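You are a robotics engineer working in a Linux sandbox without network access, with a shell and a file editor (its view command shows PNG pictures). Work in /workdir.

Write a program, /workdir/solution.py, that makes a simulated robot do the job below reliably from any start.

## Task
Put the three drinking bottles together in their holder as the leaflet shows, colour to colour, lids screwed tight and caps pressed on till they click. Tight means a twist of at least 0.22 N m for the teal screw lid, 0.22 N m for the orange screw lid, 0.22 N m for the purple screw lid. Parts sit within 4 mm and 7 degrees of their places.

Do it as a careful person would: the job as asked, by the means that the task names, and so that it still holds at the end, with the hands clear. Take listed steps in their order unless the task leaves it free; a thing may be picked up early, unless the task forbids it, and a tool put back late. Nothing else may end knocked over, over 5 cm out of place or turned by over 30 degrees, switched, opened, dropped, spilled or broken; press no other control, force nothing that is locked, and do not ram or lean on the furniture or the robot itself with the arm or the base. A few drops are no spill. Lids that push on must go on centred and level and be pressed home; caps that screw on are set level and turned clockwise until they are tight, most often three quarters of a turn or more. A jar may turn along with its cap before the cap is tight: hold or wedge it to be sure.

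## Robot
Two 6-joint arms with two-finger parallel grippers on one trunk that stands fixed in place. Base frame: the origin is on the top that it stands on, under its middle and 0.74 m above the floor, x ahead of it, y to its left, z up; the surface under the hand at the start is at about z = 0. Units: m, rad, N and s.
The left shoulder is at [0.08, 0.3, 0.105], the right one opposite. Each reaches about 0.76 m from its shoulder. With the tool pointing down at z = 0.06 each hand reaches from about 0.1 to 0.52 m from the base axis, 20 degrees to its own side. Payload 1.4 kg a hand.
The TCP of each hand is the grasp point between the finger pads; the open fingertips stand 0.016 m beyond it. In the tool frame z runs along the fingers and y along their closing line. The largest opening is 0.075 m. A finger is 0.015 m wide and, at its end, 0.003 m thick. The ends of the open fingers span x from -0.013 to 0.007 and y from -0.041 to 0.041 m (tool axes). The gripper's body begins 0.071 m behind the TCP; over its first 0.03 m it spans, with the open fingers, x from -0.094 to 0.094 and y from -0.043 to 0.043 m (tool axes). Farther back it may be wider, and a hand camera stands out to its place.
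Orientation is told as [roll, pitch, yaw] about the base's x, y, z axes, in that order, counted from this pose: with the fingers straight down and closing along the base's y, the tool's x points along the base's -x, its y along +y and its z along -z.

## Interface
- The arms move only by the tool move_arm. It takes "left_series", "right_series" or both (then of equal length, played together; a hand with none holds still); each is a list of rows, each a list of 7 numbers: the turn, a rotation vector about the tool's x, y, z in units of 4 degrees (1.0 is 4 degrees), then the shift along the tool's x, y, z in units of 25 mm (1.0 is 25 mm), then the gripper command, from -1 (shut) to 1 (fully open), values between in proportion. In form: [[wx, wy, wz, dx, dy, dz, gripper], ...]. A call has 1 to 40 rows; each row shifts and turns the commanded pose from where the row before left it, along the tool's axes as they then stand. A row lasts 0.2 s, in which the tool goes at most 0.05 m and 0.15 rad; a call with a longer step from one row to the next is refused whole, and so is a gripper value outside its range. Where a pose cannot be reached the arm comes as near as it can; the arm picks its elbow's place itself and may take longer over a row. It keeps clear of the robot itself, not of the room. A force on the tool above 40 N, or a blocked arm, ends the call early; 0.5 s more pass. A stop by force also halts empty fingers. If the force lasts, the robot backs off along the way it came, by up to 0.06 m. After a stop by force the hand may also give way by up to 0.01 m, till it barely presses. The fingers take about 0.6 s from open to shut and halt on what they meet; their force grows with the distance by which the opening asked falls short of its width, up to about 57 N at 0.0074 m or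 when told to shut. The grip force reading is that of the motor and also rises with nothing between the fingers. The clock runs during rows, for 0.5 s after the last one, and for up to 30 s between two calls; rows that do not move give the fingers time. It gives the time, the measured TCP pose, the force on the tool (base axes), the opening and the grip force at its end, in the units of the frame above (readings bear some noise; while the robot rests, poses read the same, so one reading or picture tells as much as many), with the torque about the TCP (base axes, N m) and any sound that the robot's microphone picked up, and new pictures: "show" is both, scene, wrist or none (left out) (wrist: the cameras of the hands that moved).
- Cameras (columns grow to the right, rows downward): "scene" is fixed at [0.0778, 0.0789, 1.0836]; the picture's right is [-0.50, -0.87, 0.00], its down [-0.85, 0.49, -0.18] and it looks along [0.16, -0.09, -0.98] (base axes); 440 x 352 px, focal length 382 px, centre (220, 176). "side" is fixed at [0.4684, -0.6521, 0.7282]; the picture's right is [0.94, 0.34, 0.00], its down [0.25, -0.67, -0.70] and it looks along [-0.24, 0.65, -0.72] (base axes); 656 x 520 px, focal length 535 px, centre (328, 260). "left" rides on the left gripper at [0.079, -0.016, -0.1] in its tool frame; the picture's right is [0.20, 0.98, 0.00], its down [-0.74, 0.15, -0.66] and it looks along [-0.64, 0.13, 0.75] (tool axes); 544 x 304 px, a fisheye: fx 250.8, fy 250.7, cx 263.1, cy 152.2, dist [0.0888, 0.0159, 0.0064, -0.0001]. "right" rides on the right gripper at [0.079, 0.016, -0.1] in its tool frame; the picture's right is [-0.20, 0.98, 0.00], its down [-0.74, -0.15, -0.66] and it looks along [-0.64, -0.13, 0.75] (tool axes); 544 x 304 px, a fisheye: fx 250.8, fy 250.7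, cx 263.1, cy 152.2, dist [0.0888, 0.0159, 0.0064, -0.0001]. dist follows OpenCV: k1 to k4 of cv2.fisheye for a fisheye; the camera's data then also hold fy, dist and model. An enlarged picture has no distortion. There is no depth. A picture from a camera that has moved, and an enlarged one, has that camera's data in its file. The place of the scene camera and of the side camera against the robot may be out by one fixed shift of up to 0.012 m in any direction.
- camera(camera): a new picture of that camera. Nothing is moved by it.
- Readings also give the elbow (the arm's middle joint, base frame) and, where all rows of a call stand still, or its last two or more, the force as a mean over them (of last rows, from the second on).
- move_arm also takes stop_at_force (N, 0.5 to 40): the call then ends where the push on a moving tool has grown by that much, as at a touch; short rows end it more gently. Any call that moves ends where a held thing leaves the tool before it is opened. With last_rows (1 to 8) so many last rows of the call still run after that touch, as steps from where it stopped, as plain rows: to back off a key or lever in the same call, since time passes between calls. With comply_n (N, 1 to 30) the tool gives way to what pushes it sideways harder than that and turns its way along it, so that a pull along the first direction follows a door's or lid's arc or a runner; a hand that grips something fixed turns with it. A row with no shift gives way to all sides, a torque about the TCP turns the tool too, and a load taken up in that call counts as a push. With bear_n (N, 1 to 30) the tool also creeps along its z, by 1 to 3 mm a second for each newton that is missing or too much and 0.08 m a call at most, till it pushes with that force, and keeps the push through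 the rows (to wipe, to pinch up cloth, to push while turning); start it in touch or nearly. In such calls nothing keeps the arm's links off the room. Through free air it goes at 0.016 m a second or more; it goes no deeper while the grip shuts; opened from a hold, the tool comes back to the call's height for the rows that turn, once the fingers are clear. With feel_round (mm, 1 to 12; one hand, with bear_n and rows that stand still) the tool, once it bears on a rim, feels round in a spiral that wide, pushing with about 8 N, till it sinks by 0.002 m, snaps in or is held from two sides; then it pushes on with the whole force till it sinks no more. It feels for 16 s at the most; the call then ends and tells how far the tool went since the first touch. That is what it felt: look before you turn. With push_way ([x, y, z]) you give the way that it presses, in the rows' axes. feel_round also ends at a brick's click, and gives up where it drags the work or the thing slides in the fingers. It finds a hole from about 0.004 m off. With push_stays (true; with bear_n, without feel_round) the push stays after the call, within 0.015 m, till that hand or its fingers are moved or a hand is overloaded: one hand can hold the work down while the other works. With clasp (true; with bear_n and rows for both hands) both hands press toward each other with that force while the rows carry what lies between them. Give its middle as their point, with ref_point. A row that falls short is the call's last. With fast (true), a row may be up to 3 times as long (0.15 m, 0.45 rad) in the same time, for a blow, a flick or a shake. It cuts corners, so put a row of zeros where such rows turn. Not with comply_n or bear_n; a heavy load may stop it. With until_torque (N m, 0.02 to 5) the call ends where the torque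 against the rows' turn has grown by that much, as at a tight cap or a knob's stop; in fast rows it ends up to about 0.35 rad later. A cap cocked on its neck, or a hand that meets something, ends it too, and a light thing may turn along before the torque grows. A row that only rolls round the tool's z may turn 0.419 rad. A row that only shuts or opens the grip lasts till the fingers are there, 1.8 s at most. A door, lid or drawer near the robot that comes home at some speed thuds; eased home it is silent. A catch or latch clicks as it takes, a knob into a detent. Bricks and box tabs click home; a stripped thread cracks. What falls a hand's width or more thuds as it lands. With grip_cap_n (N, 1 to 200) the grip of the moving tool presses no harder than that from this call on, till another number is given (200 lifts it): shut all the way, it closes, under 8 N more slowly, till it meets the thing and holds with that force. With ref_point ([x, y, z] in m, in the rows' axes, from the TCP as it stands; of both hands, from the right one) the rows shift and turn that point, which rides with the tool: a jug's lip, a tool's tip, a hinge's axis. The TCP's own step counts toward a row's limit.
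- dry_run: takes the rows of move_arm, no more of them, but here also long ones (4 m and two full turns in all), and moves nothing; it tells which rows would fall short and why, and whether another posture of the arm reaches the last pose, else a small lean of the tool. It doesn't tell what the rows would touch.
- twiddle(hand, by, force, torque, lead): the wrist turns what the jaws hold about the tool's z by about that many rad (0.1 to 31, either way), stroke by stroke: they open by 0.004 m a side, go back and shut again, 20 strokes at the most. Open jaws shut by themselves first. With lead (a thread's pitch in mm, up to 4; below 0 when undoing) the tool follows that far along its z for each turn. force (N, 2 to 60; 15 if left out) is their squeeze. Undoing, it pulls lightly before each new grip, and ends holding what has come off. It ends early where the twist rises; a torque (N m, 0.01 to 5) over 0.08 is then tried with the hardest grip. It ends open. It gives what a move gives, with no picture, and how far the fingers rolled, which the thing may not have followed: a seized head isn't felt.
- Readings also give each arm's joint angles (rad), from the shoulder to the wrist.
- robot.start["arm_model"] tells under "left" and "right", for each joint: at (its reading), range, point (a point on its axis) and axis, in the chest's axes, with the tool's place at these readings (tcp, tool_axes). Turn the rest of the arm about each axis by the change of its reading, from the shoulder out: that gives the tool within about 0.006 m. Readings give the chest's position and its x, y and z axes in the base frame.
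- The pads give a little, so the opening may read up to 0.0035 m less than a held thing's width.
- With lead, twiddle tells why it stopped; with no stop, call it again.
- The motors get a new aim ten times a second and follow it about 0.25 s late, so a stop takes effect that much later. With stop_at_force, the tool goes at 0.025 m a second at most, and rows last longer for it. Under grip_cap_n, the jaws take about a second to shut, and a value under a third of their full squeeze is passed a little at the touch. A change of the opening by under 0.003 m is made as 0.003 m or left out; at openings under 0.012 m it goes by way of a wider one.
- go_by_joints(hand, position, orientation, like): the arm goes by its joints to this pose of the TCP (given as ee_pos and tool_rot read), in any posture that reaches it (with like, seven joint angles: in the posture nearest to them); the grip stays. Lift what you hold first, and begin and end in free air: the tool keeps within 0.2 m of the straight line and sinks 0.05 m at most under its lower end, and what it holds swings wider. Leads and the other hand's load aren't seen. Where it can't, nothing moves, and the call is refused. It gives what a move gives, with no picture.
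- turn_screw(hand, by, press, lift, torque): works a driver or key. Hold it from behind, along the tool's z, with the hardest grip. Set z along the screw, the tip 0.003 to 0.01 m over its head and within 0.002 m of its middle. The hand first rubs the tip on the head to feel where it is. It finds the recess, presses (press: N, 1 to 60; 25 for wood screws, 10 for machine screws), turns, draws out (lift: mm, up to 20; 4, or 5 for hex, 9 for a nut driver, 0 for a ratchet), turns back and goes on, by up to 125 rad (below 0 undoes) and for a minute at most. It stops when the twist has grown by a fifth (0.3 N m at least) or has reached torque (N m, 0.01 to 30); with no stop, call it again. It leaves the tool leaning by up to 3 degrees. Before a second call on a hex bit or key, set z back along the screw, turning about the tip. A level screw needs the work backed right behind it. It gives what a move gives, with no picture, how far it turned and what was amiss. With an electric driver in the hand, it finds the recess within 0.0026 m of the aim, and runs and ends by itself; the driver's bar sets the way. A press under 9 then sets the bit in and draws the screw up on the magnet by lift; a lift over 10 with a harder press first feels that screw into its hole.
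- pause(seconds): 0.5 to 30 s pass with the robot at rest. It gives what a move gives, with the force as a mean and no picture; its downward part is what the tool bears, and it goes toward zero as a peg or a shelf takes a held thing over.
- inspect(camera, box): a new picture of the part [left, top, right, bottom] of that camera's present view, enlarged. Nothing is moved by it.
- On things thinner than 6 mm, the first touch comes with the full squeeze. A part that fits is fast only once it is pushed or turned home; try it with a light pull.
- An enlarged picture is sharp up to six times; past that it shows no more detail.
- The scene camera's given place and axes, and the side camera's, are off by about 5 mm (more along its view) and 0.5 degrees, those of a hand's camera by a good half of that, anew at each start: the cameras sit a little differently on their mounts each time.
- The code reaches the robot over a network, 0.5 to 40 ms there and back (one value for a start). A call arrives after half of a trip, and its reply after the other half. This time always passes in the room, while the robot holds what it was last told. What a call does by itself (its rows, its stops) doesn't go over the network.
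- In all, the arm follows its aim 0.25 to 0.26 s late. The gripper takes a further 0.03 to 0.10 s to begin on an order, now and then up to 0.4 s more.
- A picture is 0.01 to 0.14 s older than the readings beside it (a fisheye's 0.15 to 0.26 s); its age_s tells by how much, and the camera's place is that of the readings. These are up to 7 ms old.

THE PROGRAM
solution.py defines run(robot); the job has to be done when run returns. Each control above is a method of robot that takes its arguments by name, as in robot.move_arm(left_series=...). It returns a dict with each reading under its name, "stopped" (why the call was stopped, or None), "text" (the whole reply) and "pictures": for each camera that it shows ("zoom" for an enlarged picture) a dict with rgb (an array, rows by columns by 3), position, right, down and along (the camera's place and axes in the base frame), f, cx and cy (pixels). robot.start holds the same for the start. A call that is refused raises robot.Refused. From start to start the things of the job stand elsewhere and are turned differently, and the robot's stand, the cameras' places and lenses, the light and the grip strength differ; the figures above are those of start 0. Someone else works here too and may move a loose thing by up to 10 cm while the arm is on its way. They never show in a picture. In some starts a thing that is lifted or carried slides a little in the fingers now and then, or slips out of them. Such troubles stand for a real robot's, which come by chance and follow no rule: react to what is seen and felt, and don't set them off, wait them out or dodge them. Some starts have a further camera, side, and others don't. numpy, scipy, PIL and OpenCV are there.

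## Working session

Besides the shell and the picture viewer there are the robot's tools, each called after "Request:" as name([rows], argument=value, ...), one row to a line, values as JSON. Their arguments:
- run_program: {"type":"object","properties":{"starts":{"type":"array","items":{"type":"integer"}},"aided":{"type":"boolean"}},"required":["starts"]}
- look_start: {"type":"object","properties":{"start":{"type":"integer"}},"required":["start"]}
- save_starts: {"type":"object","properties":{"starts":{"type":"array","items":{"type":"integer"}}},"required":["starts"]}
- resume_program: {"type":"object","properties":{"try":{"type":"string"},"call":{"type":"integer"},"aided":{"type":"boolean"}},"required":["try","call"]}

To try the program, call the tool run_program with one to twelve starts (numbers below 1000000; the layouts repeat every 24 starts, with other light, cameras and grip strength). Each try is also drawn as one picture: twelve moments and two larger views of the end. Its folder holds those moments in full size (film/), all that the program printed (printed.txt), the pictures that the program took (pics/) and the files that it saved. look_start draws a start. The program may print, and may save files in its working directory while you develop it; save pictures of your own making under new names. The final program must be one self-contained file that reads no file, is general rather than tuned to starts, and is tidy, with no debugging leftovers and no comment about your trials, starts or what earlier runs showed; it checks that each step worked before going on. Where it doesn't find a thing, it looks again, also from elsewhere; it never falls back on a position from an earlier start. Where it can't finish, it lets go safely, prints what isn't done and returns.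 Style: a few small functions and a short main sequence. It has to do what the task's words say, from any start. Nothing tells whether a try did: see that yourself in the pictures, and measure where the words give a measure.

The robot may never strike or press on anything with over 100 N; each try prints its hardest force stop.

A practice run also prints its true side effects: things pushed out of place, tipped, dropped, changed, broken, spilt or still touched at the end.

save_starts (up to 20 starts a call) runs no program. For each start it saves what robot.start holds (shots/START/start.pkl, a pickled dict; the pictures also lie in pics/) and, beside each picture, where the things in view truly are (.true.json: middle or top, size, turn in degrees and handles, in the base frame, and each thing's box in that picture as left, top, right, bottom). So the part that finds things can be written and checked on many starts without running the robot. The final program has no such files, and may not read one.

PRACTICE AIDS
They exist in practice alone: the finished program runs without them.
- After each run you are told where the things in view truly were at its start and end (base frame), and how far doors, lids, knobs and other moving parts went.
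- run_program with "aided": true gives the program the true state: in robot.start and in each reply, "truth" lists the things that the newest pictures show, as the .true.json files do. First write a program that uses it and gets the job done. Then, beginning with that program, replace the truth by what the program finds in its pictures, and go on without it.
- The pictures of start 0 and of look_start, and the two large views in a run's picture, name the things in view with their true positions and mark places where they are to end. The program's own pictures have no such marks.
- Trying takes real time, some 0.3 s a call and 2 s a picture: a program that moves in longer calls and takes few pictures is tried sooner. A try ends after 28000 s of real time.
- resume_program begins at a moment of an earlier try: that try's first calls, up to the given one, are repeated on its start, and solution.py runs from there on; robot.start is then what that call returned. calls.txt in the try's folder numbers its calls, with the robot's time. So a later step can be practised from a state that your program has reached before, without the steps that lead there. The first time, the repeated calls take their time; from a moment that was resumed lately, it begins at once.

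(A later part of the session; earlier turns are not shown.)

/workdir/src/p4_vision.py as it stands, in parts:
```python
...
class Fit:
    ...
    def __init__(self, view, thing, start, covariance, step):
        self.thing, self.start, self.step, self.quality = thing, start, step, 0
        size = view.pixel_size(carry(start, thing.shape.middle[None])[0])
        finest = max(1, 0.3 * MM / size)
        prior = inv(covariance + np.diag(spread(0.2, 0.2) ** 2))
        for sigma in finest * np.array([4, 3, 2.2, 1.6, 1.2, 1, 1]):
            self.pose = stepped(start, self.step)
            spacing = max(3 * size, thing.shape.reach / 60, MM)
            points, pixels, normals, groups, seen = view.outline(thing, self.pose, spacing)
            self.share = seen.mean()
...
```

Request:
run_program(starts=[1,2,4,7,10,11,13,15,16,17,19,21], aided=true)

```text
start 1: the program ran to its end; ended at 24 s after 15 calls; force stops 0; side effects: none; picture: runs/021_start1/film.png
truly, at the start (base frame, m): teal drinking bottle middle [0.59, 0.396, 0.029], turned -97.0 degrees; white fruit basket middle [0.285, 0.609, 0.037], turned -16.0 degrees; white straw middle [0.46, -0.056, 0.083], turned -90.0 degrees; orange drinking bottle middle [0.428, 0.372, 0.065], turned -90.0 degrees; white fruit basket middle [0.189, 0.395, 0.037], turned 34.0 degrees; white straw middle [0.46, -0.132, 0.083], turned -90.0 degrees; purple drinking bottle middle [0.488, 0.559, 0.065], turned -147.0 degrees; white fruit basket middle [0.279, 0.337, 0.045], turned -32.0 degrees; white straw middle [0.46, -0.208, 0.083], turned -90.0 degrees; teal screw lid middle [0.373, -0.208, 0.026], turned -90.0 degrees; teal dust cap middle [0.288, -0.264, 0.022], turned -107.0 degrees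; orange screw lid middle [0.405, -0.048, 0.026], turned -84.0 degrees; orange dust cap middle [0.241, -0.137, 0.026], turned 93.0 degrees; purple screw lid middle [0.373, -0.132, 0.026], turned -90.0 degrees; purple dust cap middle [0.255, -0.055, 0.026], turned 139.0 degrees; grey straw board middle [0.368, -0.132, 0.027], turned -90.0 degrees
truly, at the end (base frame, m): teal drinking bottle middle [0.59, 0.396, 0.029], turned -97.0 degrees; white fruit basket middle [0.285, 0.609, 0.037], turned -16.0 degrees; white straw middle [0.46, -0.056, 0.083], turned -90.0 degrees; orange drinking bottle middle [0.428, 0.372, 0.065], turned -90.0 degrees; white fruit basket middle [0.189, 0.395, 0.037], turned 34.0 degrees; white straw middle [0.46, -0.132, 0.083], turned -90.0 degrees; purple drinking bottle middle [0.488, 0.559, 0.065], turned -147.0 degrees; white fruit basket middle [0.279, 0.337, 0.045], turned -32.0 degrees; white straw middle [0.46, -0.208, 0.083], turned -90.0 degrees; teal screw lid middle [0.373, -0.208, 0.026], turned -90.0 degrees; teal dust cap middle [0.288, -0.264, 0.022], turned -107.0 degrees; orange screw lid middle [0.405, -0.048, 0.026], turned -84.0 degrees; orange dust cap middle [0.241, -0.137, 0.026], turned 93.0 degrees; purple screw lid middle [0.373, -0.132, 0.026], turned -90.0 degrees; purple dust cap middle [0.255, -0.055, 0.026], turned 139.0 degrees; yellow tube middle [0.085, -0.552, 0.004]

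start 2: the program crashed; ended at 82 s after 34 calls; force stops 0; side effects: none; picture: runs/021_start2/film.png
truly, at the start (base frame, m): teal drinking bottle middle [0.383, 0.354, 0.065], turned 36.0 degrees; white fruit basket middle [0.275, 0.514, 0.037], turned -124.0 degrees; white straw middle [0.46, -0.151, 0.083], turned -89.0 degrees; orange drinking bottle middle [0.525, 0.138, 0.029], turned 174.0 degrees; white fruit basket middle [0.306, 0.348, 0.045], turned -90.0 degrees; white straw middle [0.46, -0.228, 0.083], turned -89.0 degrees; purple drinking bottle middle [0.424, 0.454, 0.065], turned 25.0 degrees; white fruit basket middle [0.248, 0.235, 0.045], turned 6.0 degrees; white straw middle [0.461, -0.302, 0.083], turned -91.0 degrees; teal screw lid middle [0.32, -0.268, 0.026], turned -49.0 degrees; teal dust cap middle [0.222, -0.337, 0.022], turned 103.0 degrees; orange screw lid middle [0.52, -0.288, 0.024], turned 161.0 degrees; orange dust cap middle [0.235, -0.211, 0.026], turned -172.0 degrees; purple screw lid middle [0.363, -0.165, 0.026], turned -59.0 degrees; purple dust cap middle [0.283, -0.154, 0.026], turned -89.0 degrees; grey straw board middle [0.369, -0.229, 0.027], turned -89.0 degrees
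truly, at the end (base frame, m): teal drinking bottle middle [0.383, 0.354, 0.065], turned 36.0 degrees; white fruit basket middle [0.275, 0.514, 0.037], turned -124.0 degrees; white straw middle [0.46, -0.152, 0.083], turned -89.0 degrees; orange drinking bottle middle [0.525, 0.138, 0.029], turned 174.0 degrees; white fruit basket middle [0.306, 0.348, 0.045], turned -90.0 degrees; white straw middle [0.46, -0.228, 0.083], turned -89.0 degrees; purple drinking bottle middle [0.424, 0.454, 0.065], turned 25.0 degrees; white fruit basket middle [0.248, 0.235, 0.045], turned 6.0 degrees; white straw middle [0.461, -0.302, 0.083], turned -91.0 degrees; teal screw lid middle [0.32, -0.268, 0.026], turned -49.0 degrees; teal dust cap middle [0.222, -0.337, 0.022], turned 103.0 degrees; orange screw lid middle [0.52, -0.288, 0.024], turned 161.0 degrees; orange dust cap middle [0.235, -0.211, 0.026], turned -172.0 degrees; purple screw lid middle [0.363, -0.165, 0.026], turned -59.0 degrees; purple dust cap middle [0.283, -0.154, 0.026], turned -89.0 degrees; wooden bottle holder middle [0.34, 0.058, 0.017], turned -90.0 degrees
Traceback (most recent call last):
  File "solution.py", line 1678, in run
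    survey(world)
    ~~~~~~^^^^^^^
  File "solution.py", line 1134, in survey
    world.take_in(view)
    ~~~~~~~~~~~~~^^^^^^
  File "solution.py", line 1051, in take_in
    self.follow_things(view)
    ~~~~~~~~~~~~~~~~~~^^^^^^
  File "solution.py", line 1643, in _ft
    r = _follow_things(self, view, first)
  File "solution.py", line 1044, in follow_things
    shown = [thing for thing in [*first, *rest] if thing.found and track(view, thing)]
                                                                   ~~~~~^^^^^^^^^^^^^
  File "solution.py", line 805, in track
    fit = max((f for f in fits if f.surprise < 6 and f.share > 0.6 * share), key=lambda f: f.quality, default=None)
  File "solution.py", line 805, in <genexpr>
    fit = max((f for f in fits if f.surprise < 6 and f.share > 0.6 * share), key=lambda f: f.quality, default=None)
                                  ^^^^^^^^^^
AttributeError: 'Fit' object has no attribute 'surprise'

start 4: the program crashed; ended at 40 s after 21 calls; force stops 0; side effects: none; picture: runs/021_start4/film.png
truly, at the start (base frame, m): teal drinking bottle middle [0.581, 0.463, 0.029], turned -93.0 degrees; white fruit basket middle [0.173, 0.428, 0.037], turned -155.0 degrees; white straw middle [0.456, -0.107, 0.083], turned -89.0 degrees; orange drinking bottle middle [0.477, 0.291, 0.065], turned -101.0 degrees; white fruit basket middle [0.248, 0.398, 0.045], turned 88.0 degrees; white straw middle [0.457, -0.183, 0.083], turned -89.0 degrees; purple drinking bottle middle [0.398, 0.502, 0.065], turned -95.0 degrees; white fruit basket middle [0.255, 0.214, 0.021], turned 1.0 degrees; white straw middle [0.46, -0.259, 0.083], turned -92.0 degrees; teal screw lid middle [0.358, -0.283, 0.026], turned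 164.0 degrees; teal dust cap middle [0.245, -0.26, 0.026], turned -167.0 degrees; orange screw lid middle [0.368, -0.081, 0.026], turned -14.0 degrees; orange dust cap middle [0.214, -0.177, 0.023], turned 117.0 degrees; purple screw lid middle [0.518, -0.224, 0.023], turned 120.0 degrees; purple dust cap middle [0.294, -0.122, 0.026], turned -127.0 degrees; grey straw board middle [0.365, -0.184, 0.027], turned -89.0 degrees
truly, at the end (base frame, m): teal drinking bottle middle [0.581, 0.463, 0.029], turned -93.0 degrees; white fruit basket middle [0.173, 0.428, 0.037], turned -155.0 degrees; white straw middle [0.456, -0.107, 0.083], turned -89.0 degrees; orange drinking bottle middle [0.477, 0.291, 0.065], turned -101.0 degrees; white fruit basket middle [0.248, 0.398, 0.045], turned 88.0 degrees; white straw middle [0.457, -0.183, 0.083], turned -89.0 degrees; purple drinking bottle middle [0.398, 0.502, 0.065], turned -95.0 degrees; white fruit basket middle [0.255, 0.214, 0.021], turned 1.0 degrees; white straw middle [0.46, -0.259, 0.083], turned -92.0 degrees; teal screw lid middle [0.358, -0.283, 0.026], turned 164.0 degrees; teal dust cap middle [0.245, -0.26, 0.026], turned -167.0 degrees; orange screw lid middle [0.368, -0.081, 0.026], turned -14.0 degrees; orange dust cap middle [0.214, -0.177, 0.023], turned 117.0 degrees; purple screw lid middle [0.518, -0.224, 0.023], turned 120.0 degrees; purple dust cap middle [0.294, -0.122, 0.026], turned -127.0 degrees; grey bottle board middle [0.368, 0.398, 0.025], turned -90.0 degrees
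Traceback (most recent call last):
  File "solution.py", line 1678, in run
    survey(world)
    ~~~~~~^^^^^^^
  File "solution.py", line 1134, in survey
    world.take_in(view)
    ~~~~~~~~~~~~~^^^^^^
  File "solution.py", line 1051, in take_in
    self.follow_things(view)
    ~~~~~~~~~~~~~~~~~~^^^^^^
  File "solution.py", line 1643, in _ft
    r = _follow_things(self, view, first)
  File "solution.py", line 1044, in follow_things
    shown = [thing for thing in [*first, *rest] if thing.found and track(view, thing)]
                                                                   ~~~~~^^^^^^^^^^^^^
  File "solution.py", line 805, in track
    fit = max((f for f in fits if f.surprise < 6 and f.share > 0.6 * share), key=lambda f: f.quality, default=None)
  File "solution.py", line 805, in <genexpr>
    fit = max((f for f in fits if f.surprise < 6 and f.share > 0.6 * share), key=lambda f: f.quality, default=None)
                                  ^^^^^^^^^^
AttributeError: 'Fit' object has no attribute 'surprise'

start 7: the program ran to its end; ended at 56 s after 24 calls; force stops 0; side effects: none; picture: runs/021_start7/film.png
truly, at the start (base frame, m): teal drinking bottle middle [0.368, 0.458, 0.065], turned 177.0 degrees; white fruit basket middle [0.265, 0.63, 0.037], turned -90.0 degrees; white straw middle [0.401, 0.007, 0.083], turned -87.0 degrees; orange drinking bottle middle [0.465, 0.3, 0.029], turned -177.0 degrees; white fruit basket middle [0.193, 0.589, 0.045], turned -177.0 degrees; white straw middle [0.405, -0.069, 0.083], turned -87.0 degrees; purple drinking bottle middle [0.357, 0.598, 0.065], turned 103.0 degrees; white fruit basket middle [0.197, 0.296, 0.021], turned -178.0 degrees; white straw middle [0.409, -0.145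, 0.083], turned -87.0 degrees; teal screw lid middle [0.467, -0.126, 0.024], turned 15.0 degrees; teal dust cap middle [0.178, -0.212, 0.022], turned -66.0 degrees; orange screw lid middle [0.339, 0.015, 0.026], turned -154.0 degrees; orange dust cap middle [0.229, -0.078, 0.026], turned -87.0 degrees; purple screw lid middle [0.343, -0.079, 0.026], turned 90.0 degrees; purple dust cap middle [0.181, -0.025, 0.026], turned -10.0 degrees; wooden bottle holder middle [0.29, 0.208, 0.017], turned -90.0 degrees
truly, at the end (base frame, m): teal drinking bottle middle [0.368, 0.458, 0.065], turned 177.0 degrees; white fruit basket middle [0.265, 0.63, 0.037], turned -90.0 degrees; white straw middle [0.401, 0.007, 0.083], turned -87.0 degrees; orange drinking bottle middle [0.465, 0.3, 0.029], turned -177.0 degrees; white fruit basket middle [0.193, 0.589, 0.045], turned -177.0 degrees; white straw middle [0.405, -0.069, 0.083], turned -87.0 degrees; purple drinking bottle middle [0.357, 0.598, 0.065], turned 103.0 degrees; white fruit basket middle [0.197, 0.296, 0.021], turned -178.0 degrees; white straw middle [0.409, -0.145, 0.083], turned -87.0 degrees; teal screw lid middle [0.467, -0.126, 0.024], turned 15.0 degrees; teal dust cap middle [0.178, -0.212, 0.022], turned -66.0 degrees; orange screw lid middle [0.339, 0.015, 0.026], turned -154.0 degrees; orange dust cap middle [0.229, -0.078, 0.026], turned -87.0 degrees; purple screw lid middle [0.343, -0.079, 0.026], turned 90.0 degrees; purple dust cap middle [0.181, -0.025, 0.026], turned -10.0 degrees; yellow tube plug middle [0.147, -0.462, 0.008], turned -90.0 degrees

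start 10: the program crashed; ended at 126 s after 67 calls; force stops 0; side effects: none; picture: runs/021_start10/film.png
truly, at the start (base frame, m): teal drinking bottle middle [0.592, 0.399, 0.029], turned 78.0 degrees; white fruit basket middle [0.17, 0.515, 0.037], turned -47.0 degrees; white straw middle [0.468, -0.058, 0.083], turned -87.0 degrees; orange drinking bottle middle [0.448, 0.246, 0.029], turned -1.0 degrees; white fruit basket middle [0.256, 0.453, 0.045], turned -77.0 degrees; white straw middle [0.472, -0.134, 0.083], turned -87.0 degrees; purple drinking bottle middle [0.252, 0.346, 0.065], turned -30.0 degrees; white fruit basket middle [0.345, 0.348, 0.045], turned 164.0 degrees; white straw middle [0.475, -0.21, 0.083], turned -87.0 degrees; teal screw lid middle [0.307, -0.031, 0.026], turned 93.0 degrees; teal dust cap middle [0.144, -0.164, 0.018], turned -12.0 degrees; orange screw lid middle [0.381, -0.062, 0.026], turned -87.0 degrees; orange dust cap middle [0.279, -0.181, 0.026], turned -170.0 degrees; purple screw lid middle [0.385, -0.138, 0.026], turned -87.0 degrees; purple dust cap middle [0.276, -0.108, 0.026], turned -46.0 degrees; wooden bottle holder middle [0.34, 0.158, 0.017], turned -90.0 degrees
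truly, at the end (base frame, m): teal drinking bottle middle [0.592, 0.399, 0.029], turned 78.0 degrees; white fruit basket middle [0.17, 0.515, 0.037], turned -47.0 degrees; white straw middle [0.468, -0.058, 0.083], turned -87.0 degrees; orange drinking bottle middle [0.448, 0.246, 0.029], turned -1.0 degrees; white fruit basket middle [0.256, 0.453, 0.045], turned -77.0 degrees; white straw middle [0.472, -0.134, 0.083], turned -87.0 degrees; purple drinking bottle middle [0.252, 0.346, 0.065], turned -30.0 degrees; white fruit basket middle [0.345, 0.348, 0.045], turned 164.0 degrees; white straw middle [0.475, -0.21, 0.083], turned -87.0 degrees; teal screw lid middle [0.307, -0.031, 0.026], turned 93.0 degrees; teal dust cap middle [0.144, -0.164, 0.018], turned -12.0 degrees; orange screw lid middle [0.381, -0.062, 0.026], turned -87.0 degrees; orange dust cap middle [0.279, -0.181, 0.026], turned -170.0 degrees; purple screw lid middle [0.385, -0.138, 0.026], turned -87.0 degrees; purple dust cap middle [0.276, -0.108, 0.026], turned -46.0 degrees; grey straw board middle [0.38, -0.138, 0.027], turned -87.0 degrees
Traceback (most recent call last):
  File "solution.py", line 1678, in run
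    survey(world)
    ~~~~~~^^^^^^^
  File "solution.py", line 1134, in survey
    world.take_in(view)
    ~~~~~~~~~~~~~^^^^^^
  File "solution.py", line 1051, in take_in
    self.follow_things(view)
    ~~~~~~~~~~~~~~~~~~^^^^^^
  File "solution.py", line 1643, in _ft
    r = _follow_things(self, view, first)
  File "solution.py", line 1044, in follow_things
    shown = [thing for thing in [*first, *rest] if thing.found and track(view, thing)]
                                                                   ~~~~~^^^^^^^^^^^^^
  File "solution.py", line 805, in track
    fit = max((f for f in fits if f.surprise < 6 and f.share > 0.6 * share), key=lambda f: f.quality, default=None)
  File "solution.py", line 805, in <genexpr>
    fit = max((f for f in fits if f.surprise < 6 and f.share > 0.6 * share), key=lambda f: f.quality, default=None)
                                  ^^^^^^^^^^
AttributeError: 'Fit' object has no attribute 'surprise'

start 11: the program ran to its end; ended at 120 s after 55 calls; force stops 0; side effects: none; picture: runs/021_start11/film.png
truly, at the start (base frame, m): teal drinking bottle middle [0.372, 0.493, 0.065], turned -179.0 degrees; white fruit basket middle [0.219, 0.51, 0.037], turned 1.0 degrees; white straw middle [0.472, -0.089, 0.083], turned -92.0 degrees; orange drinking bottle middle [0.475, 0.311, 0.065], turned -26.0 degrees; white fruit basket middle [0.242, 0.388, 0.045], turned 122.0 degrees; white straw middle [0.47, -0.165, 0.083], turned -92.0 degrees; purple drinking bottle middle [0.587, 0.345, 0.028], turned 83.0 degrees; white fruit basket middle [0.358, 0.35, 0.045], turned 157.0 degrees; white straw middle [0.467, -0.241, 0.083], turned -91.0 degrees; teal screw lid middle [0.32, -0.246, 0.026],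 turned -86.0 degrees; teal dust cap middle [0.198, -0.281, 0.018], turned -86.0 degrees; orange screw lid middle [0.395, -0.276, 0.026], turned -5.0 degrees; orange dust cap middle [0.157, -0.212, 0.018], turned -127.0 degrees; purple screw lid middle [0.383, -0.162, 0.026], turned -92.0 degrees; purple dust cap middle [0.159, -0.11, 0.018], turned 36.0 degrees; grey straw board middle [0.378, -0.162, 0.027], turned -92.0 degrees
truly, at the end (base frame, m): teal drinking bottle middle [0.372, 0.493, 0.065], turned -179.0 degrees; white fruit basket middle [0.219, 0.51, 0.037], turned 1.0 degrees; white straw middle [0.472, -0.089, 0.083], turned -92.0 degrees; orange drinking bottle middle [0.475, 0.311, 0.065], turned -26.0 degrees; white fruit basket middle [0.242, 0.388, 0.045], turned 122.0 degrees; white straw middle [0.47, -0.165, 0.083], turned -92.0 degrees; purple drinking bottle middle [0.587, 0.345, 0.028], turned 83.0 degrees; white fruit basket middle [0.358, 0.35, 0.045], turned 157.0 degrees; white straw middle [0.467, -0.241, 0.083], turned -91.0 degrees; teal screw lid middle [0.32, -0.246, 0.026], turned -86.0 degrees; teal dust cap middle [0.198, -0.281, 0.018], turned -86.0 degrees; orange screw lid middle [0.395, -0.276, 0.026], turned -5.0 degrees; orange dust cap middle [0.157, -0.212, 0.018], turned -127.0 degrees; purple screw lid middle [0.383, -0.162, 0.026], turned -92.0 degrees; purple dust cap middle [0.159, -0.11, 0.018], turned 36.0 degrees; yellow tube plug middle [0.197, -0.562, 0.008], turned -90.0 degrees

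start 13: the program ran to its end; ended at 24 s after 15 calls; force stops 0; side effects: none; picture: runs/021_start13/film.png
truly, at the start (base frame, m): teal drinking bottle middle [0.419, 0.403, 0.065], turned -89.0 degrees; white fruit basket middle [0.234, 0.358, 0.045], turned 118.0 degrees; white straw middle [0.461, -0.111, 0.083], turned -87.0 degrees; orange drinking bottle middle [0.452, 0.291, 0.065], turned 18.0 degrees; white fruit basket middle [0.23, 0.439, 0.045], turned -88.0 degrees; white straw middle [0.465, -0.187, 0.083], turned -87.0 degrees; purple drinking bottle middle [0.584, 0.405, 0.029], turned -98.0 degrees; white fruit basket middle [0.227, 0.266, 0.037], turned 67.0 degrees; white straw middle [0.468, -0.263, 0.083], turned -87.0 degrees; teal screw lid middle [0.381, -0.267, 0.026], turned -87.0 degrees; teal dust cap middle [0.298, -0.123, 0.026], turned -155.0 degrees; orange screw lid middle [0.397, -0.107, 0.026], turned 26.0 degrees; orange dust cap middle [0.248, -0.281, 0.026], turned -157.0 degrees; purple screw lid middle [0.378, -0.191, 0.026], turned -87.0 degrees; purple dust cap middle [0.156, -0.107, 0.018], turned 174.0 degrees; grey straw board middle [0.373, -0.191, 0.027], turned -87.0 degrees
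truly, at the end (base frame, m): teal drinking bottle middle [0.419, 0.403, 0.065], turned -89.0 degrees; white fruit basket middle [0.234, 0.358, 0.045], turned 118.0 degrees; white straw middle [0.461, -0.111, 0.083], turned -87.0 degrees; orange drinking bottle middle [0.452, 0.291, 0.065], turned 18.0 degrees; white fruit basket middle [0.23, 0.439, 0.045], turned -88.0 degrees; white straw middle [0.465, -0.187, 0.083], turned -87.0 degrees; purple drinking bottle middle [0.584, 0.405, 0.029], turned -98.0 degrees; white fruit basket middle [0.227, 0.266, 0.037], turned 67.0 degrees; white straw middle [0.468, -0.263, 0.083], turned -87.0 degrees; teal screw lid middle [0.381, -0.267, 0.026], turned -87.0 degrees; teal dust cap middle [0.298, -0.123, 0.026], turned -155.0 degrees; orange screw lid middle [0.397, -0.107, 0.026], turned 26.0 degrees; orange dust cap middle [0.248, -0.281, 0.026], turned -157.0 degrees; purple screw lid middle [0.378, -0.191, 0.026], turned -87.0 degrees; purple dust cap middle [0.156, -0.107, 0.018], turned 174.0 degrees; yellow tube middle [0.085, -0.602, 0.004]

start 15: the program ran to its end; ended at 24 s after 18 calls; force stops 0; side effects: none; picture: runs/021_start15/film.png
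truly, at the start (base frame, m): teal drinking bottle middle [0.48, 0.113, 0.065], turned -79.0 degrees; white fruit basket middle [0.294, 0.371, 0.037], turned 97.0 degrees; white straw middle [0.464, -0.289, 0.083], turned -86.0 degrees; orange drinking bottle middle [0.39, 0.102, 0.065], turned 172.0 degrees; white fruit basket middle [0.162, 0.184, 0.037], turned 111.0 degrees; white straw middle [0.469, -0.365, 0.083], turned -86.0 degrees; purple drinking bottle middle [0.452, 0.303, 0.065], turned -2.0 degrees; white fruit basket middle [0.582, 0.215, 0.021], turned -90.0 degrees; white straw middle [0.474, -0.441, 0.083], turned -86.0 degrees; teal screw lid middle [0.388, -0.446, 0.026], turned -86.0 degrees; teal dust cap middle [0.147, -0.319, 0.018], turned 171.0 degrees; orange screw lid middle [0.377, -0.295, 0.026], turned -86.0 degrees; orange dust cap middle [0.29, -0.306, 0.026], turned 153.0 degrees; purple screw lid middle [0.359, -0.378, 0.026], turned 99.0 degrees; purple dust cap middle [0.233, -0.394, 0.024], turned -3.0 degrees; grey bottle board middle [0.373, 0.21, 0.025], turned -88.0 degrees
truly, at the end (base frame, m): teal drinking bottle middle [0.48, 0.113, 0.065], turned -79.0 degrees; white fruit basket middle [0.294, 0.371, 0.037], turned 97.0 degrees; white straw middle [0.464, -0.289, 0.083], turned -86.0 degrees; orange drinking bottle middle [0.39, 0.102, 0.065], turned 172.0 degrees; white fruit basket middle [0.162, 0.184, 0.037], turned 111.0 degrees; white straw middle [0.469, -0.365, 0.083], turned -86.0 degrees; purple drinking bottle middle [0.452, 0.303, 0.065], turned -2.0 degrees; white fruit basket middle [0.582, 0.215, 0.021], turned -90.0 degrees; white straw middle [0.474, -0.441, 0.083], turned -86.0 degrees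; teal screw lid middle [0.388, -0.446, 0.026], turned -86.0 degrees; teal dust cap middle [0.147, -0.319, 0.018], turned 171.0 degrees; orange screw lid middle [0.377, -0.295, 0.026], turned -86.0 degrees; orange dust cap middle [0.29, -0.306, 0.026], turned 153.0 degrees; purple screw lid middle [0.359, -0.378, 0.026], turned 99.0 degrees; purple dust cap middle [0.233, -0.394, 0.024], turned -3.0 degrees; grey straw board middle [0.377, -0.371, 0.027], turned -86.0 degrees

start 16: the program crashed; ended at 45 s after 21 calls; force stops 0; side effects: none; picture: runs/021_start16/film.png
truly, at the start (base frame, m): teal drinking bottle middle [0.382, 0.502, 0.065], turned 2.0 degrees; white fruit basket middle [0.169, 0.456, 0.037], turned 72.0 degrees; white straw middle [0.47, 0.01, 0.083], turned -88.0 degrees; orange drinking bottle middle [0.483, 0.401, 0.065], turned -23.0 degrees; white fruit basket middle [0.189, 0.611, 0.037], turned 82.0 degrees; white straw middle [0.473, -0.066, 0.083], turned -88.0 degrees; purple drinking bottle middle [0.401, 0.69, 0.029], turned -4.0 degrees; white fruit basket middle [0.595, 0.542, 0.021], turned -93.0 degrees; white straw middle [0.475, -0.142, 0.083], turned -88.0 degrees; teal screw lid middle [0.405, -0.175, 0.026], turned -78.0 degrees; teal dust cap middle [0.173, -0.044, 0.018], turned -60.0 degrees; orange screw lid middle [0.407, 0.014, 0.026], turned 174.0 degrees; orange dust cap middle [0.113, -0.141, 0.018], turned 24.0 degrees; purple screw lid middle [0.386, -0.069, 0.026], turned -88.0 degrees; purple dust cap middle [0.27, -0.094, 0.026], turned -68.0 degrees; grey bottle board middle [0.368, 0.498, 0.025], turned -90.0 degrees
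truly, at the end (base frame, m): teal drinking bottle middle [0.382, 0.502, 0.065], turned 2.0 degrees; white fruit basket middle [0.169, 0.456, 0.037], turned 72.0 degrees; white straw middle [0.47, 0.01, 0.083], turned -88.0 degrees; orange drinking bottle middle [0.483, 0.401, 0.065], turned -23.0 degrees; white fruit basket middle [0.189, 0.611, 0.037], turned 82.0 degrees; white straw middle [0.473, -0.066, 0.083], turned -88.0 degrees; purple drinking bottle middle [0.401, 0.69, 0.029], turned -4.0 degrees; white fruit basket middle [0.595, 0.542, 0.021], turned -93.0 degrees; white straw middle [0.475, -0.142, 0.083], turned -88.0 degrees; teal screw lid middle [0.405, -0.175, 0.026], turned -78.0 degrees; teal dust cap middle [0.173, -0.044, 0.018], turned -60.0 degrees; orange screw lid middle [0.407, 0.014, 0.026], turned 174.0 degrees; orange dust cap middle [0.113, -0.141, 0.018], turned 24.0 degrees; purple screw lid middle [0.386, -0.069, 0.026], turned -88.0 degrees; purple dust cap middle [0.27, -0.094, 0.026], turned -68.0 degrees; yellow tube middle [0.085, -0.502, 0.004]
Traceback (most recent call last):
  File "solution.py", line 1678, in run
    survey(world)
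    ~~~~~~^^^^^^^
  File "solution.py", line 1134, in survey
    world.take_in(view)
    ~~~~~~~~~~~~~^^^^^^
  File "solution.py", line 1051, in take_in
    self.follow_things(view)
    ~~~~~~~~~~~~~~~~~~^^^^^^
  File "solution.py", line 1643, in _ft
    r = _follow_things(self, view, first)
  File "solution.py", line 1044, in follow_things
    shown = [thing for thing in [*first, *rest] if thing.found and track(view, thing)]
                                                                   ~~~~~^^^^^^^^^^^^^
  File "solution.py", line 805, in track
    fit = max((f for f in fits if f.surprise < 6 and f.share > 0.6 * share), key=lambda f: f.quality, default=None)
  File "solution.py", line 805, in <genexpr>
    fit = max((f for f in fits if f.surprise < 6 and f.share > 0.6 * share), key=lambda f: f.quality, default=None)
                                  ^^^^^^^^^^
AttributeError: 'Fit' object has no attribute 'surprise'

start 17: the program crashed; ended at 37 s after 19 calls; force stops 0; side effects: none; picture: runs/021_start17/film.png
truly, at the start (base frame, m): teal drinking bottle middle [0.369, 0.267, 0.065], turned -74.0 degrees; white fruit basket middle [0.254, 0.208, 0.045], turned -101.0 degrees; white straw middle [0.46, -0.303, 0.083], turned -90.0 degrees; orange drinking bottle middle [0.469, 0.104, 0.065], turned -4.0 degrees; white fruit basket middle [0.249, 0.277, 0.045], turned 74.0 degrees; white straw middle [0.46, -0.379, 0.083], turned -90.0 degrees; purple drinking bottle middle [0.455, 0.288, 0.065], turned -5.0 degrees; white fruit basket middle [0.309, 0.115, 0.045], turned -92.0 degrees; white straw middle [0.46, -0.455, 0.083], turned -90.0 degrees; teal screw lid middle [0.342, -0.475, 0.026], turned -71.0 degrees; teal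 dust cap middle [0.204, -0.32, 0.018], turned 107.0 degrees; orange screw lid middle [0.518, -0.452, 0.024], turned -18.0 degrees; orange dust cap middle [0.212, -0.455, 0.022], turned -106.0 degrees; purple screw lid middle [0.373, -0.379, 0.026], turned -90.0 degrees; purple dust cap middle [0.236, -0.389, 0.026], turned -124.0 degrees; grey bottle board middle [0.373, 0.189, 0.025], turned -92.0 degrees
truly, at the end (base frame, m): teal drinking bottle middle [0.369, 0.267, 0.065], turned -74.0 degrees; white fruit basket middle [0.254, 0.208, 0.045], turned -101.0 degrees; white straw middle [0.46, -0.303, 0.083], turned -90.0 degrees; orange drinking bottle middle [0.469, 0.104, 0.065], turned -4.0 degrees; white fruit basket middle [0.249, 0.277, 0.045], turned 74.0 degrees; white straw middle [0.46, -0.379, 0.083], turned -90.0 degrees; purple drinking bottle middle [0.455, 0.288, 0.065], turned -5.0 degrees; white fruit basket middle [0.309, 0.115, 0.045], turned -92.0 degrees; white straw middle [0.46, -0.455, 0.083], turned -90.0 degrees; teal screw lid middle [0.342, -0.475, 0.026], turned -71.0 degrees; teal dust cap middle [0.204, -0.32, 0.018], turned 107.0 degrees; orange screw lid middle [0.518, -0.452, 0.024], turned -18.0 degrees; orange dust cap middle [0.212, -0.455, 0.022], turned -106.0 degrees; purple screw lid middle [0.373, -0.379, 0.026], turned -90.0 degrees; purple dust cap middle [0.236, -0.389, 0.026], turned -124.0 degrees; wooden bottle holder middle [0.34, -0.092, 0.017], turned -90.0 degrees
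Traceback (most recent call last):
  File "solution.py", line 1678, in run
    survey(world)
    ~~~~~~^^^^^^^
  File "solution.py", line 1134, in survey
    world.take_in(view)
    ~~~~~~~~~~~~~^^^^^^
  File "solution.py", line 1057, in take_in
    search(view, [thing for thing in self.things if thing.paint == paint], self.upset)
    ~~~~~~^^^^^^^^^^^^^^^^^^^^^^^^^^^^^^^^^^^^^^^^^^^^^^^^^^^^^^^^^^^^^^^^^^^^^^^^^^^^
  File "solution.py", line 901, in search
    thing.found = track(view, thing, least=0.57 if thing.kind == "basket" else 0.5)
                  ~~~~~^^^^^^^^^^^^^^^^^^^^^^^^^^^^^^^^^^^^^^^^^^^^^^^^^^^^^^^^^^^^
  File "solution.py", line 805, in track
    fit = max((f for f in fits if f.surprise < 6 and f.share > 0.6 * share), key=lambda f: f.quality, default=None)
  File "solution.py", line 805, in <genexpr>
    fit = max((f for f in fits if f.surprise < 6 and f.share > 0.6 * share), key=lambda f: f.quality, default=None)
                                  ^^^^^^^^^^
AttributeError: 'Fit' object has no attribute 'surprise'

start 19: the program crashed; ended at 30 s after 19 calls; force stops 0; side effects: none; picture: runs/021_start19/film.png
truly, at the start (base frame, m): teal drinking bottle middle [0.378, 0.398, 0.065], turned -90.0 degrees; white fruit basket middle [0.237, 0.56, 0.037], turned 169.0 degrees; white straw middle [0.41, -0.106, 0.083], turned -90.0 degrees; orange drinking bottle middle [0.336, 0.301, 0.065], turned -106.0 degrees; white fruit basket middle [0.125, 0.42, 0.037], turned 76.0 degrees; white straw middle [0.41, -0.182, 0.083], turned -90.0 degrees; purple drinking bottle middle [0.403, 0.604, 0.029], turned 4.0 degrees; white fruit basket middle [0.52, 0.386, 0.022], turned 51.0 degrees; white straw middle [0.41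, -0.258, 0.083], turned -90.0 degrees; teal screw lid middle [0.277, -0.308, 0.024], turned -76.0 degrees; teal dust cap middle [0.217, -0.185, 0.026], turned 153.0 degrees; orange screw lid middle [0.323, -0.106, 0.026], turned -90.0 degrees; orange dust cap middle [0.003, -0.178, 0.018], turned 89.0 degrees; purple screw lid middle [0.323, -0.182, 0.026], turned -90.0 degrees; purple dust cap middle [0.245, -0.121, 0.026], turned -170.0 degrees; grey straw board middle [0.318, -0.182, 0.027], turned -90.0 degrees
truly, at the end (base frame, m): teal drinking bottle middle [0.378, 0.398, 0.065], turned -90.0 degrees; white fruit basket middle [0.237, 0.56, 0.037], turned 169.0 degrees; white straw middle [0.41, -0.106, 0.083], turned -90.0 degrees; orange drinking bottle middle [0.336, 0.301, 0.065], turned -106.0 degrees; white fruit basket middle [0.125, 0.42, 0.037], turned 76.0 degrees; white straw middle [0.41, -0.182, 0.083], turned -90.0 degrees; purple drinking bottle middle [0.403, 0.604, 0.029], turned 4.0 degrees; white fruit basket middle [0.52, 0.386, 0.022], turned 51.0 degrees; white straw middle [0.41, -0.258, 0.083], turned -90.0 degrees; teal screw lid middle [0.277, -0.308, 0.024], turned -76.0 degrees; teal dust cap middle [0.217, -0.185, 0.026], turned 153.0 degrees; orange screw lid middle [0.323, -0.106, 0.026], turned -90.0 degrees; orange dust cap middle [0.003, -0.178, 0.018], turned 89.0 degrees; purple screw lid middle [0.323, -0.182, 0.026], turned -90.0 degrees; purple dust cap middle [0.245, -0.121, 0.026], turned -170.0 degrees; wooden bottle holder middle [0.29, 0.108, 0.017], turned -90.0 degrees
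Traceback (most recent call last):
  File "solution.py", line 1678, in run
    survey(world)
    ~~~~~~^^^^^^^
  File "solution.py", line 1134, in survey
    world.take_in(view)
    ~~~~~~~~~~~~~^^^^^^
  File "solution.py", line 1051, in take_in
    self.follow_things(view)
    ~~~~~~~~~~~~~~~~~~^^^^^^
  File "solution.py", line 1643, in _ft
    r = _follow_things(self, view, first)
  File "solution.py", line 1044, in follow_things
    shown = [thing for thing in [*first, *rest] if thing.found and track(view, thing)]
                                                                   ~~~~~^^^^^^^^^^^^^
  File "solution.py", line 805, in track
    fit = max((f for f in fits if f.surprise < 6 and f.share > 0.6 * share), key=lambda f: f.quality, default=None)
  File "solution.py", line 805, in <genexpr>
    fit = max((f for f in fits if f.surprise < 6 and f.share > 0.6 * share), key=lambda f: f.quality, default=None)
                                  ^^^^^^^^^^
AttributeError: 'Fit' object has no attribute 'surprise'

start 21: the program crashed; ended at 29 s after 17 calls; force stops 0; side effects: none; picture: runs/021_start21/film.png
truly, at the start (base frame, m): teal drinking bottle middle [0.438, 0.202, 0.065], turned -88.0 degrees; white fruit basket middle [0.267, 0.37, 0.037], turned -154.0 degrees; white straw middle [0.46, -0.306, 0.083], turned -90.0 degrees; orange drinking bottle middle [0.595, 0.191, 0.029], turned 88.0 degrees; white fruit basket middle [0.261, 0.256, 0.045], turned -135.0 degrees; white straw middle [0.46, -0.382, 0.083], turned -90.0 degrees; purple drinking bottle middle [0.494, 0.304, 0.065], turned 84.0 degrees; white fruit basket middle [0.367, 0.11, 0.045], turned -34.0 degrees; white straw middle [0.46, -0.458, 0.083],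 turned -90.0 degrees; teal screw lid middle [0.367, -0.504, 0.025], turned 20.0 degrees; teal dust cap middle [0.22, -0.433, 0.024], turned 154.0 degrees; orange screw lid middle [0.373, -0.306, 0.026], turned -90.0 degrees; orange dust cap middle [0.155, -0.468, 0.018], turned 26.0 degrees; purple screw lid middle [0.373, -0.382, 0.026], turned -90.0 degrees; purple dust cap middle [0.294, -0.425, 0.026], turned 103.0 degrees; grey bottle board middle [0.378, 0.199, 0.025], turned -88.0 degrees
truly, at the end (base frame, m): teal drinking bottle middle [0.438, 0.202, 0.065], turned -88.0 degrees; white fruit basket middle [0.267, 0.37, 0.037], turned -154.0 degrees; white straw middle [0.46, -0.306, 0.083], turned -90.0 degrees; orange drinking bottle middle [0.595, 0.191, 0.029], turned 88.0 degrees; white fruit basket middle [0.261, 0.256, 0.045], turned -135.0 degrees; white straw middle [0.46, -0.382, 0.083], turned -90.0 degrees; purple drinking bottle middle [0.494, 0.304, 0.065], turned 84.0 degrees; white fruit basket middle [0.367, 0.11, 0.045], turned -34.0 degrees; white straw middle [0.46, -0.458, 0.083], turned -90.0 degrees; teal screw lid middle [0.367, -0.504, 0.025], turned 20.0 degrees; teal dust cap middle [0.22, -0.433, 0.024], turned 154.0 degrees; orange screw lid middle [0.373, -0.306, 0.026], turned -90.0 degrees; orange dust cap middle [0.155, -0.468, 0.018], turned 26.0 degrees; purple screw lid middle [0.373, -0.382, 0.026], turned -90.0 degrees; grey bottle board middle [0.378, 0.199, 0.025], turned -88.0 degrees; wooden bottle holder middle [0.34, -0.092, 0.017], turned -90.0 degrees
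Traceback (most recent call last):
  File "solution.py", line 1678, in run
    survey(world)
    ~~~~~~^^^^^^^
  File "solution.py", line 1134, in survey
    world.take_in(view)
    ~~~~~~~~~~~~~^^^^^^
  File "solution.py", line 1051, in take_in
    self.follow_things(view)
    ~~~~~~~~~~~~~~~~~~^^^^^^
  File "solution.py", line 1643, in _ft
    r = _follow_things(self, view, first)
  File "solution.py", line 1044, in follow_things
    shown = [thing for thing in [*first, *rest] if thing.found and track(view, thing)]
                                                                   ~~~~~^^^^^^^^^^^^^
  File "solution.py", line 805, in track
    fit = max((f for f in fits if f.surprise < 6 and f.share > 0.6 * share), key=lambda f: f.quality, default=None)
  File "solution.py", line 805, in <genexpr>
    fit = max((f for f in fits if f.surprise < 6 and f.share > 0.6 * share), key=lambda f: f.quality, default=None)
                                  ^^^^^^^^^^
AttributeError: 'Fit' object has no attribute 'surprise'
```

```bash
cd /workdir; ls -d runs/02*; for d in runs/02[1-9]* runs/03*; do echo $d $(tail -2 $d/notes.txt | head -1); done
```

```text
runs/020_start5
runs/021_start1
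runs/021_start10
runs/021_start11
runs/021_start13
runs/021_start15
runs/021_start16
runs/021_start17
runs/021_start19
runs/021_start2
runs/021_start21
runs/021_start4
runs/021_start7
runs/021_start1 [15] [('H', np.float64(0.3)), ('F', np.float64(0.37)), ('tB', np.float64(0.44)), ('oB', np.float64(0.3)), ('pB', np.float64(0.31)), ('K', np.float64(0.37)), ('K', np.float64(0.35)), ('K', np.float64(0.32)), ('tL', np.float64(0.33)), ('oL', np.float64(0.43)), ('pL', np.float64(0.29)), ('S', 0.45), ('S', np.float64(0.42)), ('S', np.float64(0.37)), ('tC', np.float64(0.32)), ('oC', np.float64(0.31)), ('pC', np.float64(0.37)), ('U', np.float64(0.23)), ('U', np.float64(0.22)), ('U', np.float64(0.12))]
runs/021_start10 [65] see hand S:51 S!:19
runs/021_start11 [55] [('H', 0.45), ('F', 0.45), ('tB', 0.45), ('oB', 0.45), ('pB', np.float64(0.16)), ('K', 0.45), ('K', 0.45), ('K', 0.45), ('tL', 0.45), ('oL', 0.45), ('pL', 0.45), ('S', 0.45), ('S', 0.45), ('S', 0.45), ('tC', 0.45), ('oC', 0.45), ('pC', 0.45), ('U', np.float64(0.27)), ('U', np.float64(0.42)), ('U', np.float64(0.21))]
runs/021_start13 [15] [('H', np.float64(0.28)), ('F', np.float64(0.35)), ('tB', 0.45), ('oB', np.float64(0.43)), ('pB', np.float64(0.38)), ('K', np.float64(0.42)), ('K', np.float64(0.41)), ('K', np.float64(0.34)), ('tL', np.float64(0.36)), ('oL', 0.45), ('pL', 0.45), ('S', 0.45), ('S', np.float64(0.37)), ('S', np.float64(0.44)), ('tC', np.float64(0.41)), ('oC', np.float64(0.28)), ('pC', np.float64(0.4)), ('U', np.float64(0.24)), ('U', np.float64(0.24)), ('U', np.float64(0.22))]
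runs/021_start15 [18] [('H', np.float64(0.29)), ('F', np.float64(0.29)), ('tB', np.float64(0.35)), ('oB', np.float64(0.29)), ('pB', 0.45), ('K', np.float64(0.41)), ('K', np.float64(0.33)), ('K', 0.45), ('tL', 0.45), ('oL', 0.45), ('pL', 0.45), ('S', np.float64(0.43)), ('S', np.float64(0.41)), ('S', np.float64(0.44)), ('tC', np.float64(0.41)), ('oC', 0.45), ('pC', np.float64(0.3)), ('U', np.float64(0.24)), ('U', np.float64(0.24)), ('U', np.float64(0.23))]
runs/021_start16 [19] move right 32 err [-1.2 0.1 -3.4] [-0.4 -0.2 0.2] F [0.7, -0.9, 0.8] T [0.0, 0.01, 0.02] w 0.0751
runs/021_start17 [18] move right 30 err [ 2.9 -1.8 -1.6] [-0.3 0.1 -0.1] F [-0.3, -1.8, -2.3] T [0.01, 0.0, 0.02] w 0.075
runs/021_start19 [17] see scene H:69 oL:71 pL:73 S:69 S:69 tC:77 pC:80
runs/021_start2 [32] move left 15 err [-0.3 0. -2.2] [-0.6 -0. 0.3] F [-0.1, -0.8, -1.2] T [0.03, -0.01, 0.01] w 0.075
runs/021_start21 [15] see scene F:65
runs/021_start4 [19] move right 26 err [-0.2 -1.2 2.5] [-0.3 0.1 0.1] F [0.7, -0.2, 1.0] T [0.03, 0.03, -0.02] w 0.075
runs/021_start7 [24] [('H', np.float64(0.35)), ('F', 0.45), ('tB', 0.45), ('oB', 0.45), ('pB', 0.45), ('K', np.float64(0.35)), ('K', np.float64(0.37)), ('K', np.float64(0.3)), ('tL', np.float64(0.42)), ('oL', np.float64(0.45)), ('pL', 0.45), ('S', 0.45), ('S', np.float64(0.45)), ('S', np.float64(0.38)), ('tC', np.float64(0.3)), ('oC', 0.45), ('pC', 0.45), ('U', np.float64(0.26)), ('U', np.float64(0.39)), ('U', np.float64(-0.1))]
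runs/03*tail: cannot open 'runs/03*/notes.txt' for reading: No such file or directory
```

```bash
cd /workdir; export OMP_NUM_THREADS=1 OPENBLAS_NUM_THREADS=1; sed -i 's/self.thing, self.start, self.step, self.quality = thing, start, step, 0/self.thing, self.start, self.step, self.quality, self.surprise = thing, start, step, 0, np.inf/' src/p4_vision.py
for s in 10 11 2; do echo == $s; grep -v "move" runs/021_start$s/notes.txt | cut -c1-170 | head -40; done
```

```text
== 10
[11]   see scene 
[12]   see scene pB:62 U:58
[13]   see scene H:62 tL:69 oL:71 pL:70 pC:86
[14]   see scene pL:66 S:63
[15]   see scene tC:75 oC:70 pC:66
[17]   see hand 
[18]   see scene F:36
[21]   see hand F:54 tB!:14
[22]   see scene H:57 oB:80
[23]   see scene tB!:16
[24]   see scene F:41
[27]   see hand F:none oB!:27
[28]   see scene H:52 oB:54
[30]   see hand H:none oB:67 U:63
[33]   see hand oB:71 pB!:28 tL!:35 oL!:33 pL:35 pC!:4
[34]   see scene F:none
[37]   see hand F:68 tB:53 oB:77
[38]   see scene F:none
[41]   see hand H:79 F:65 tB:59 oB:66
[42]   see scene pB:60 K:77 U:57
[43]   see scene F:none
[46]   see hand H:67 F:64 tB:43 oB:66
[49]   see hand K:85 U:59
[52]   see hand H:82 F:59 tL:37 oL:36 pL!:23 S!:21 tC!:12 oC!:12 pC!:16
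[53]   see scene pL:61 oC:79 pC:81
[54]   see scene oL:66 pL:66 S:52 S!:20 S!:11
[57]   see hand pL!:16 S:54 S:50 S:56
[58]   see scene oL:65 pL:65 S:68 S!:17 S!:8
[60]   see hand pB:76
[62]   see hand F:53 pL:57 S!:31 oC:47
[63]   see scene pL:66 S:50 S!:20
[65]   see hand S:51 S!:19
== 11
[11]   see scene 
[12]   see scene F:68
[14]   see hand H:51 F:61 oB:44 pB!:32 S:73 S:59
[15]   see scene oB:67 pB:51
[18]   see hand oB:65 pB:57
[19]   see scene oB:67 pB:48
[20]   see scene tB:none U:57 U:40
[23]   see hand tB:none K:53 U!:35 U:38
[24]   see scene pL:none S:77 S:60
[26]   see hand pL:66
[29]   see hand 
[31]   see hand H:82 oB:52 K:71 K:87 U:49 U:45 U:44
[32]   see scene oB:84 K:98 K:100 U:65 U:42
[35]   see hand H:84 F:50 tL:65 oL:67 pL:66 S:59 S:68 S:62
[38]   see hand H:71 F:51 oB:83 tL:74 oL:69 pL:69 S:65 S:54 tC:73
[39]   see scene oB:69 pB:47
[41]   see hand oB:71 pB:55
[44]   see hand oC:68
[47]   see hand tB:63
[49]   see hand F:57 tB:76 oB:81 pB!:34 K:60 K:81 K:80 U:39 U:47 U:54
[51]   see hand tL:65 oL:68 pL:49 tC:73 oC:73
[52]   see scene pC!:31
[54]   see hand oC:84 pC:76
[55] [('H', 0.45), ('F', 0.45), ('tB', 0.45), ('oB', 0.45), ('pB', np.float64(0.16)), ('K', 0.45), ('K', 0.45), ('K', 0.45), ('tL', 0.45), ('oL', 0.45), ('pL', 0.45), ('S
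[55] checkpoint survey
== 2
[12]   see scene 
[13]   see scene tB:68 K:64 U:61 U:44
[15]   see hand tB:49 K:66 K:77 U:40 U:40
[16]   see scene oL:73 S:70
[17]   see scene tL:none tC:82
[20]   see hand tL:73 pL:67 S:70 tC:69 oC:90 pC:80
[23]   see hand tB:65 pB:61 K!:27 U:40 U:40
[24]   see scene K:60 U:62
[26]   see hand tB:67 K:73 U:42 U:38
[28]   see hand H:83 oB:76 tL:62 pL:69 oC:71 pC:70
[29]   see scene F:79
[31]   see hand F:65 oB:79
```

```bash
cd /workdir; ls runs/021_start10/pics | head -30 | tr '\n' ' '; cat tools/mont.py; d=runs/021_start10/ov; python tools/mont.py view/m.png 3 0.9 $d/0018.jpg $d/0021.jpg $d/0027.jpg $d/0033.jpg $d/0037.jpg $d/0052.jpg $d/0054.jpg $d/0057.jpg $d/0063.jpg
```

```text
000_left.json 000_left.png 000_right.json 000_right.png 000_scene.json 000_scene.png 000_side.json 000_side.png 004_zoom.json 004_zoom.png 005_zoom.json 005_zoom.png 006_zoom.json 006_zoom.png 007_zoom.json 007_zoom.png 008_zoom.json 008_zoom.png 009_zoom.json 009_zoom.png 010_zoom.json 010_zoom.png 011_zoom.json 011_zoom.png 012_zoom.json 012_zoom.png 013_zoom.json 013_zoom.png 015_zoom.json 015_zoom.png import sys,cv2,numpy as np,os
out,cols,sc=sys.argv[1],int(sys.argv[2]),float(sys.argv[3])
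ims=[]
for f in sys.argv[4:]:
    im=cv2.imread(f)
    if sc!=1: im=cv2.resize(im,None,fx=sc,fy=sc,interpolation=cv2.INTER_CUBIC if sc>1 else cv2.INTER_AREA)
    cv2.putText(im,os.path.basename(f)[:-4],(3,14),0,0.5,(0,255,255),1)
    ims.append(im)
H=max(i.shape[0] for i in ims);W=max(i.shape[1] for i in ims)
ims=[cv2.copyMakeBorder(i,0,H-i.shape[0],0,W-i.shape[1],cv2.BORDER_CONSTANT) for i in ims]
while len(ims)%cols: ims.append(np.zeros_like(ims[0]))
cv2.imwrite(out,np.vstack([np.hstack(ims[k:k+cols]) for k in range(0,len(ims),cols)]))
```

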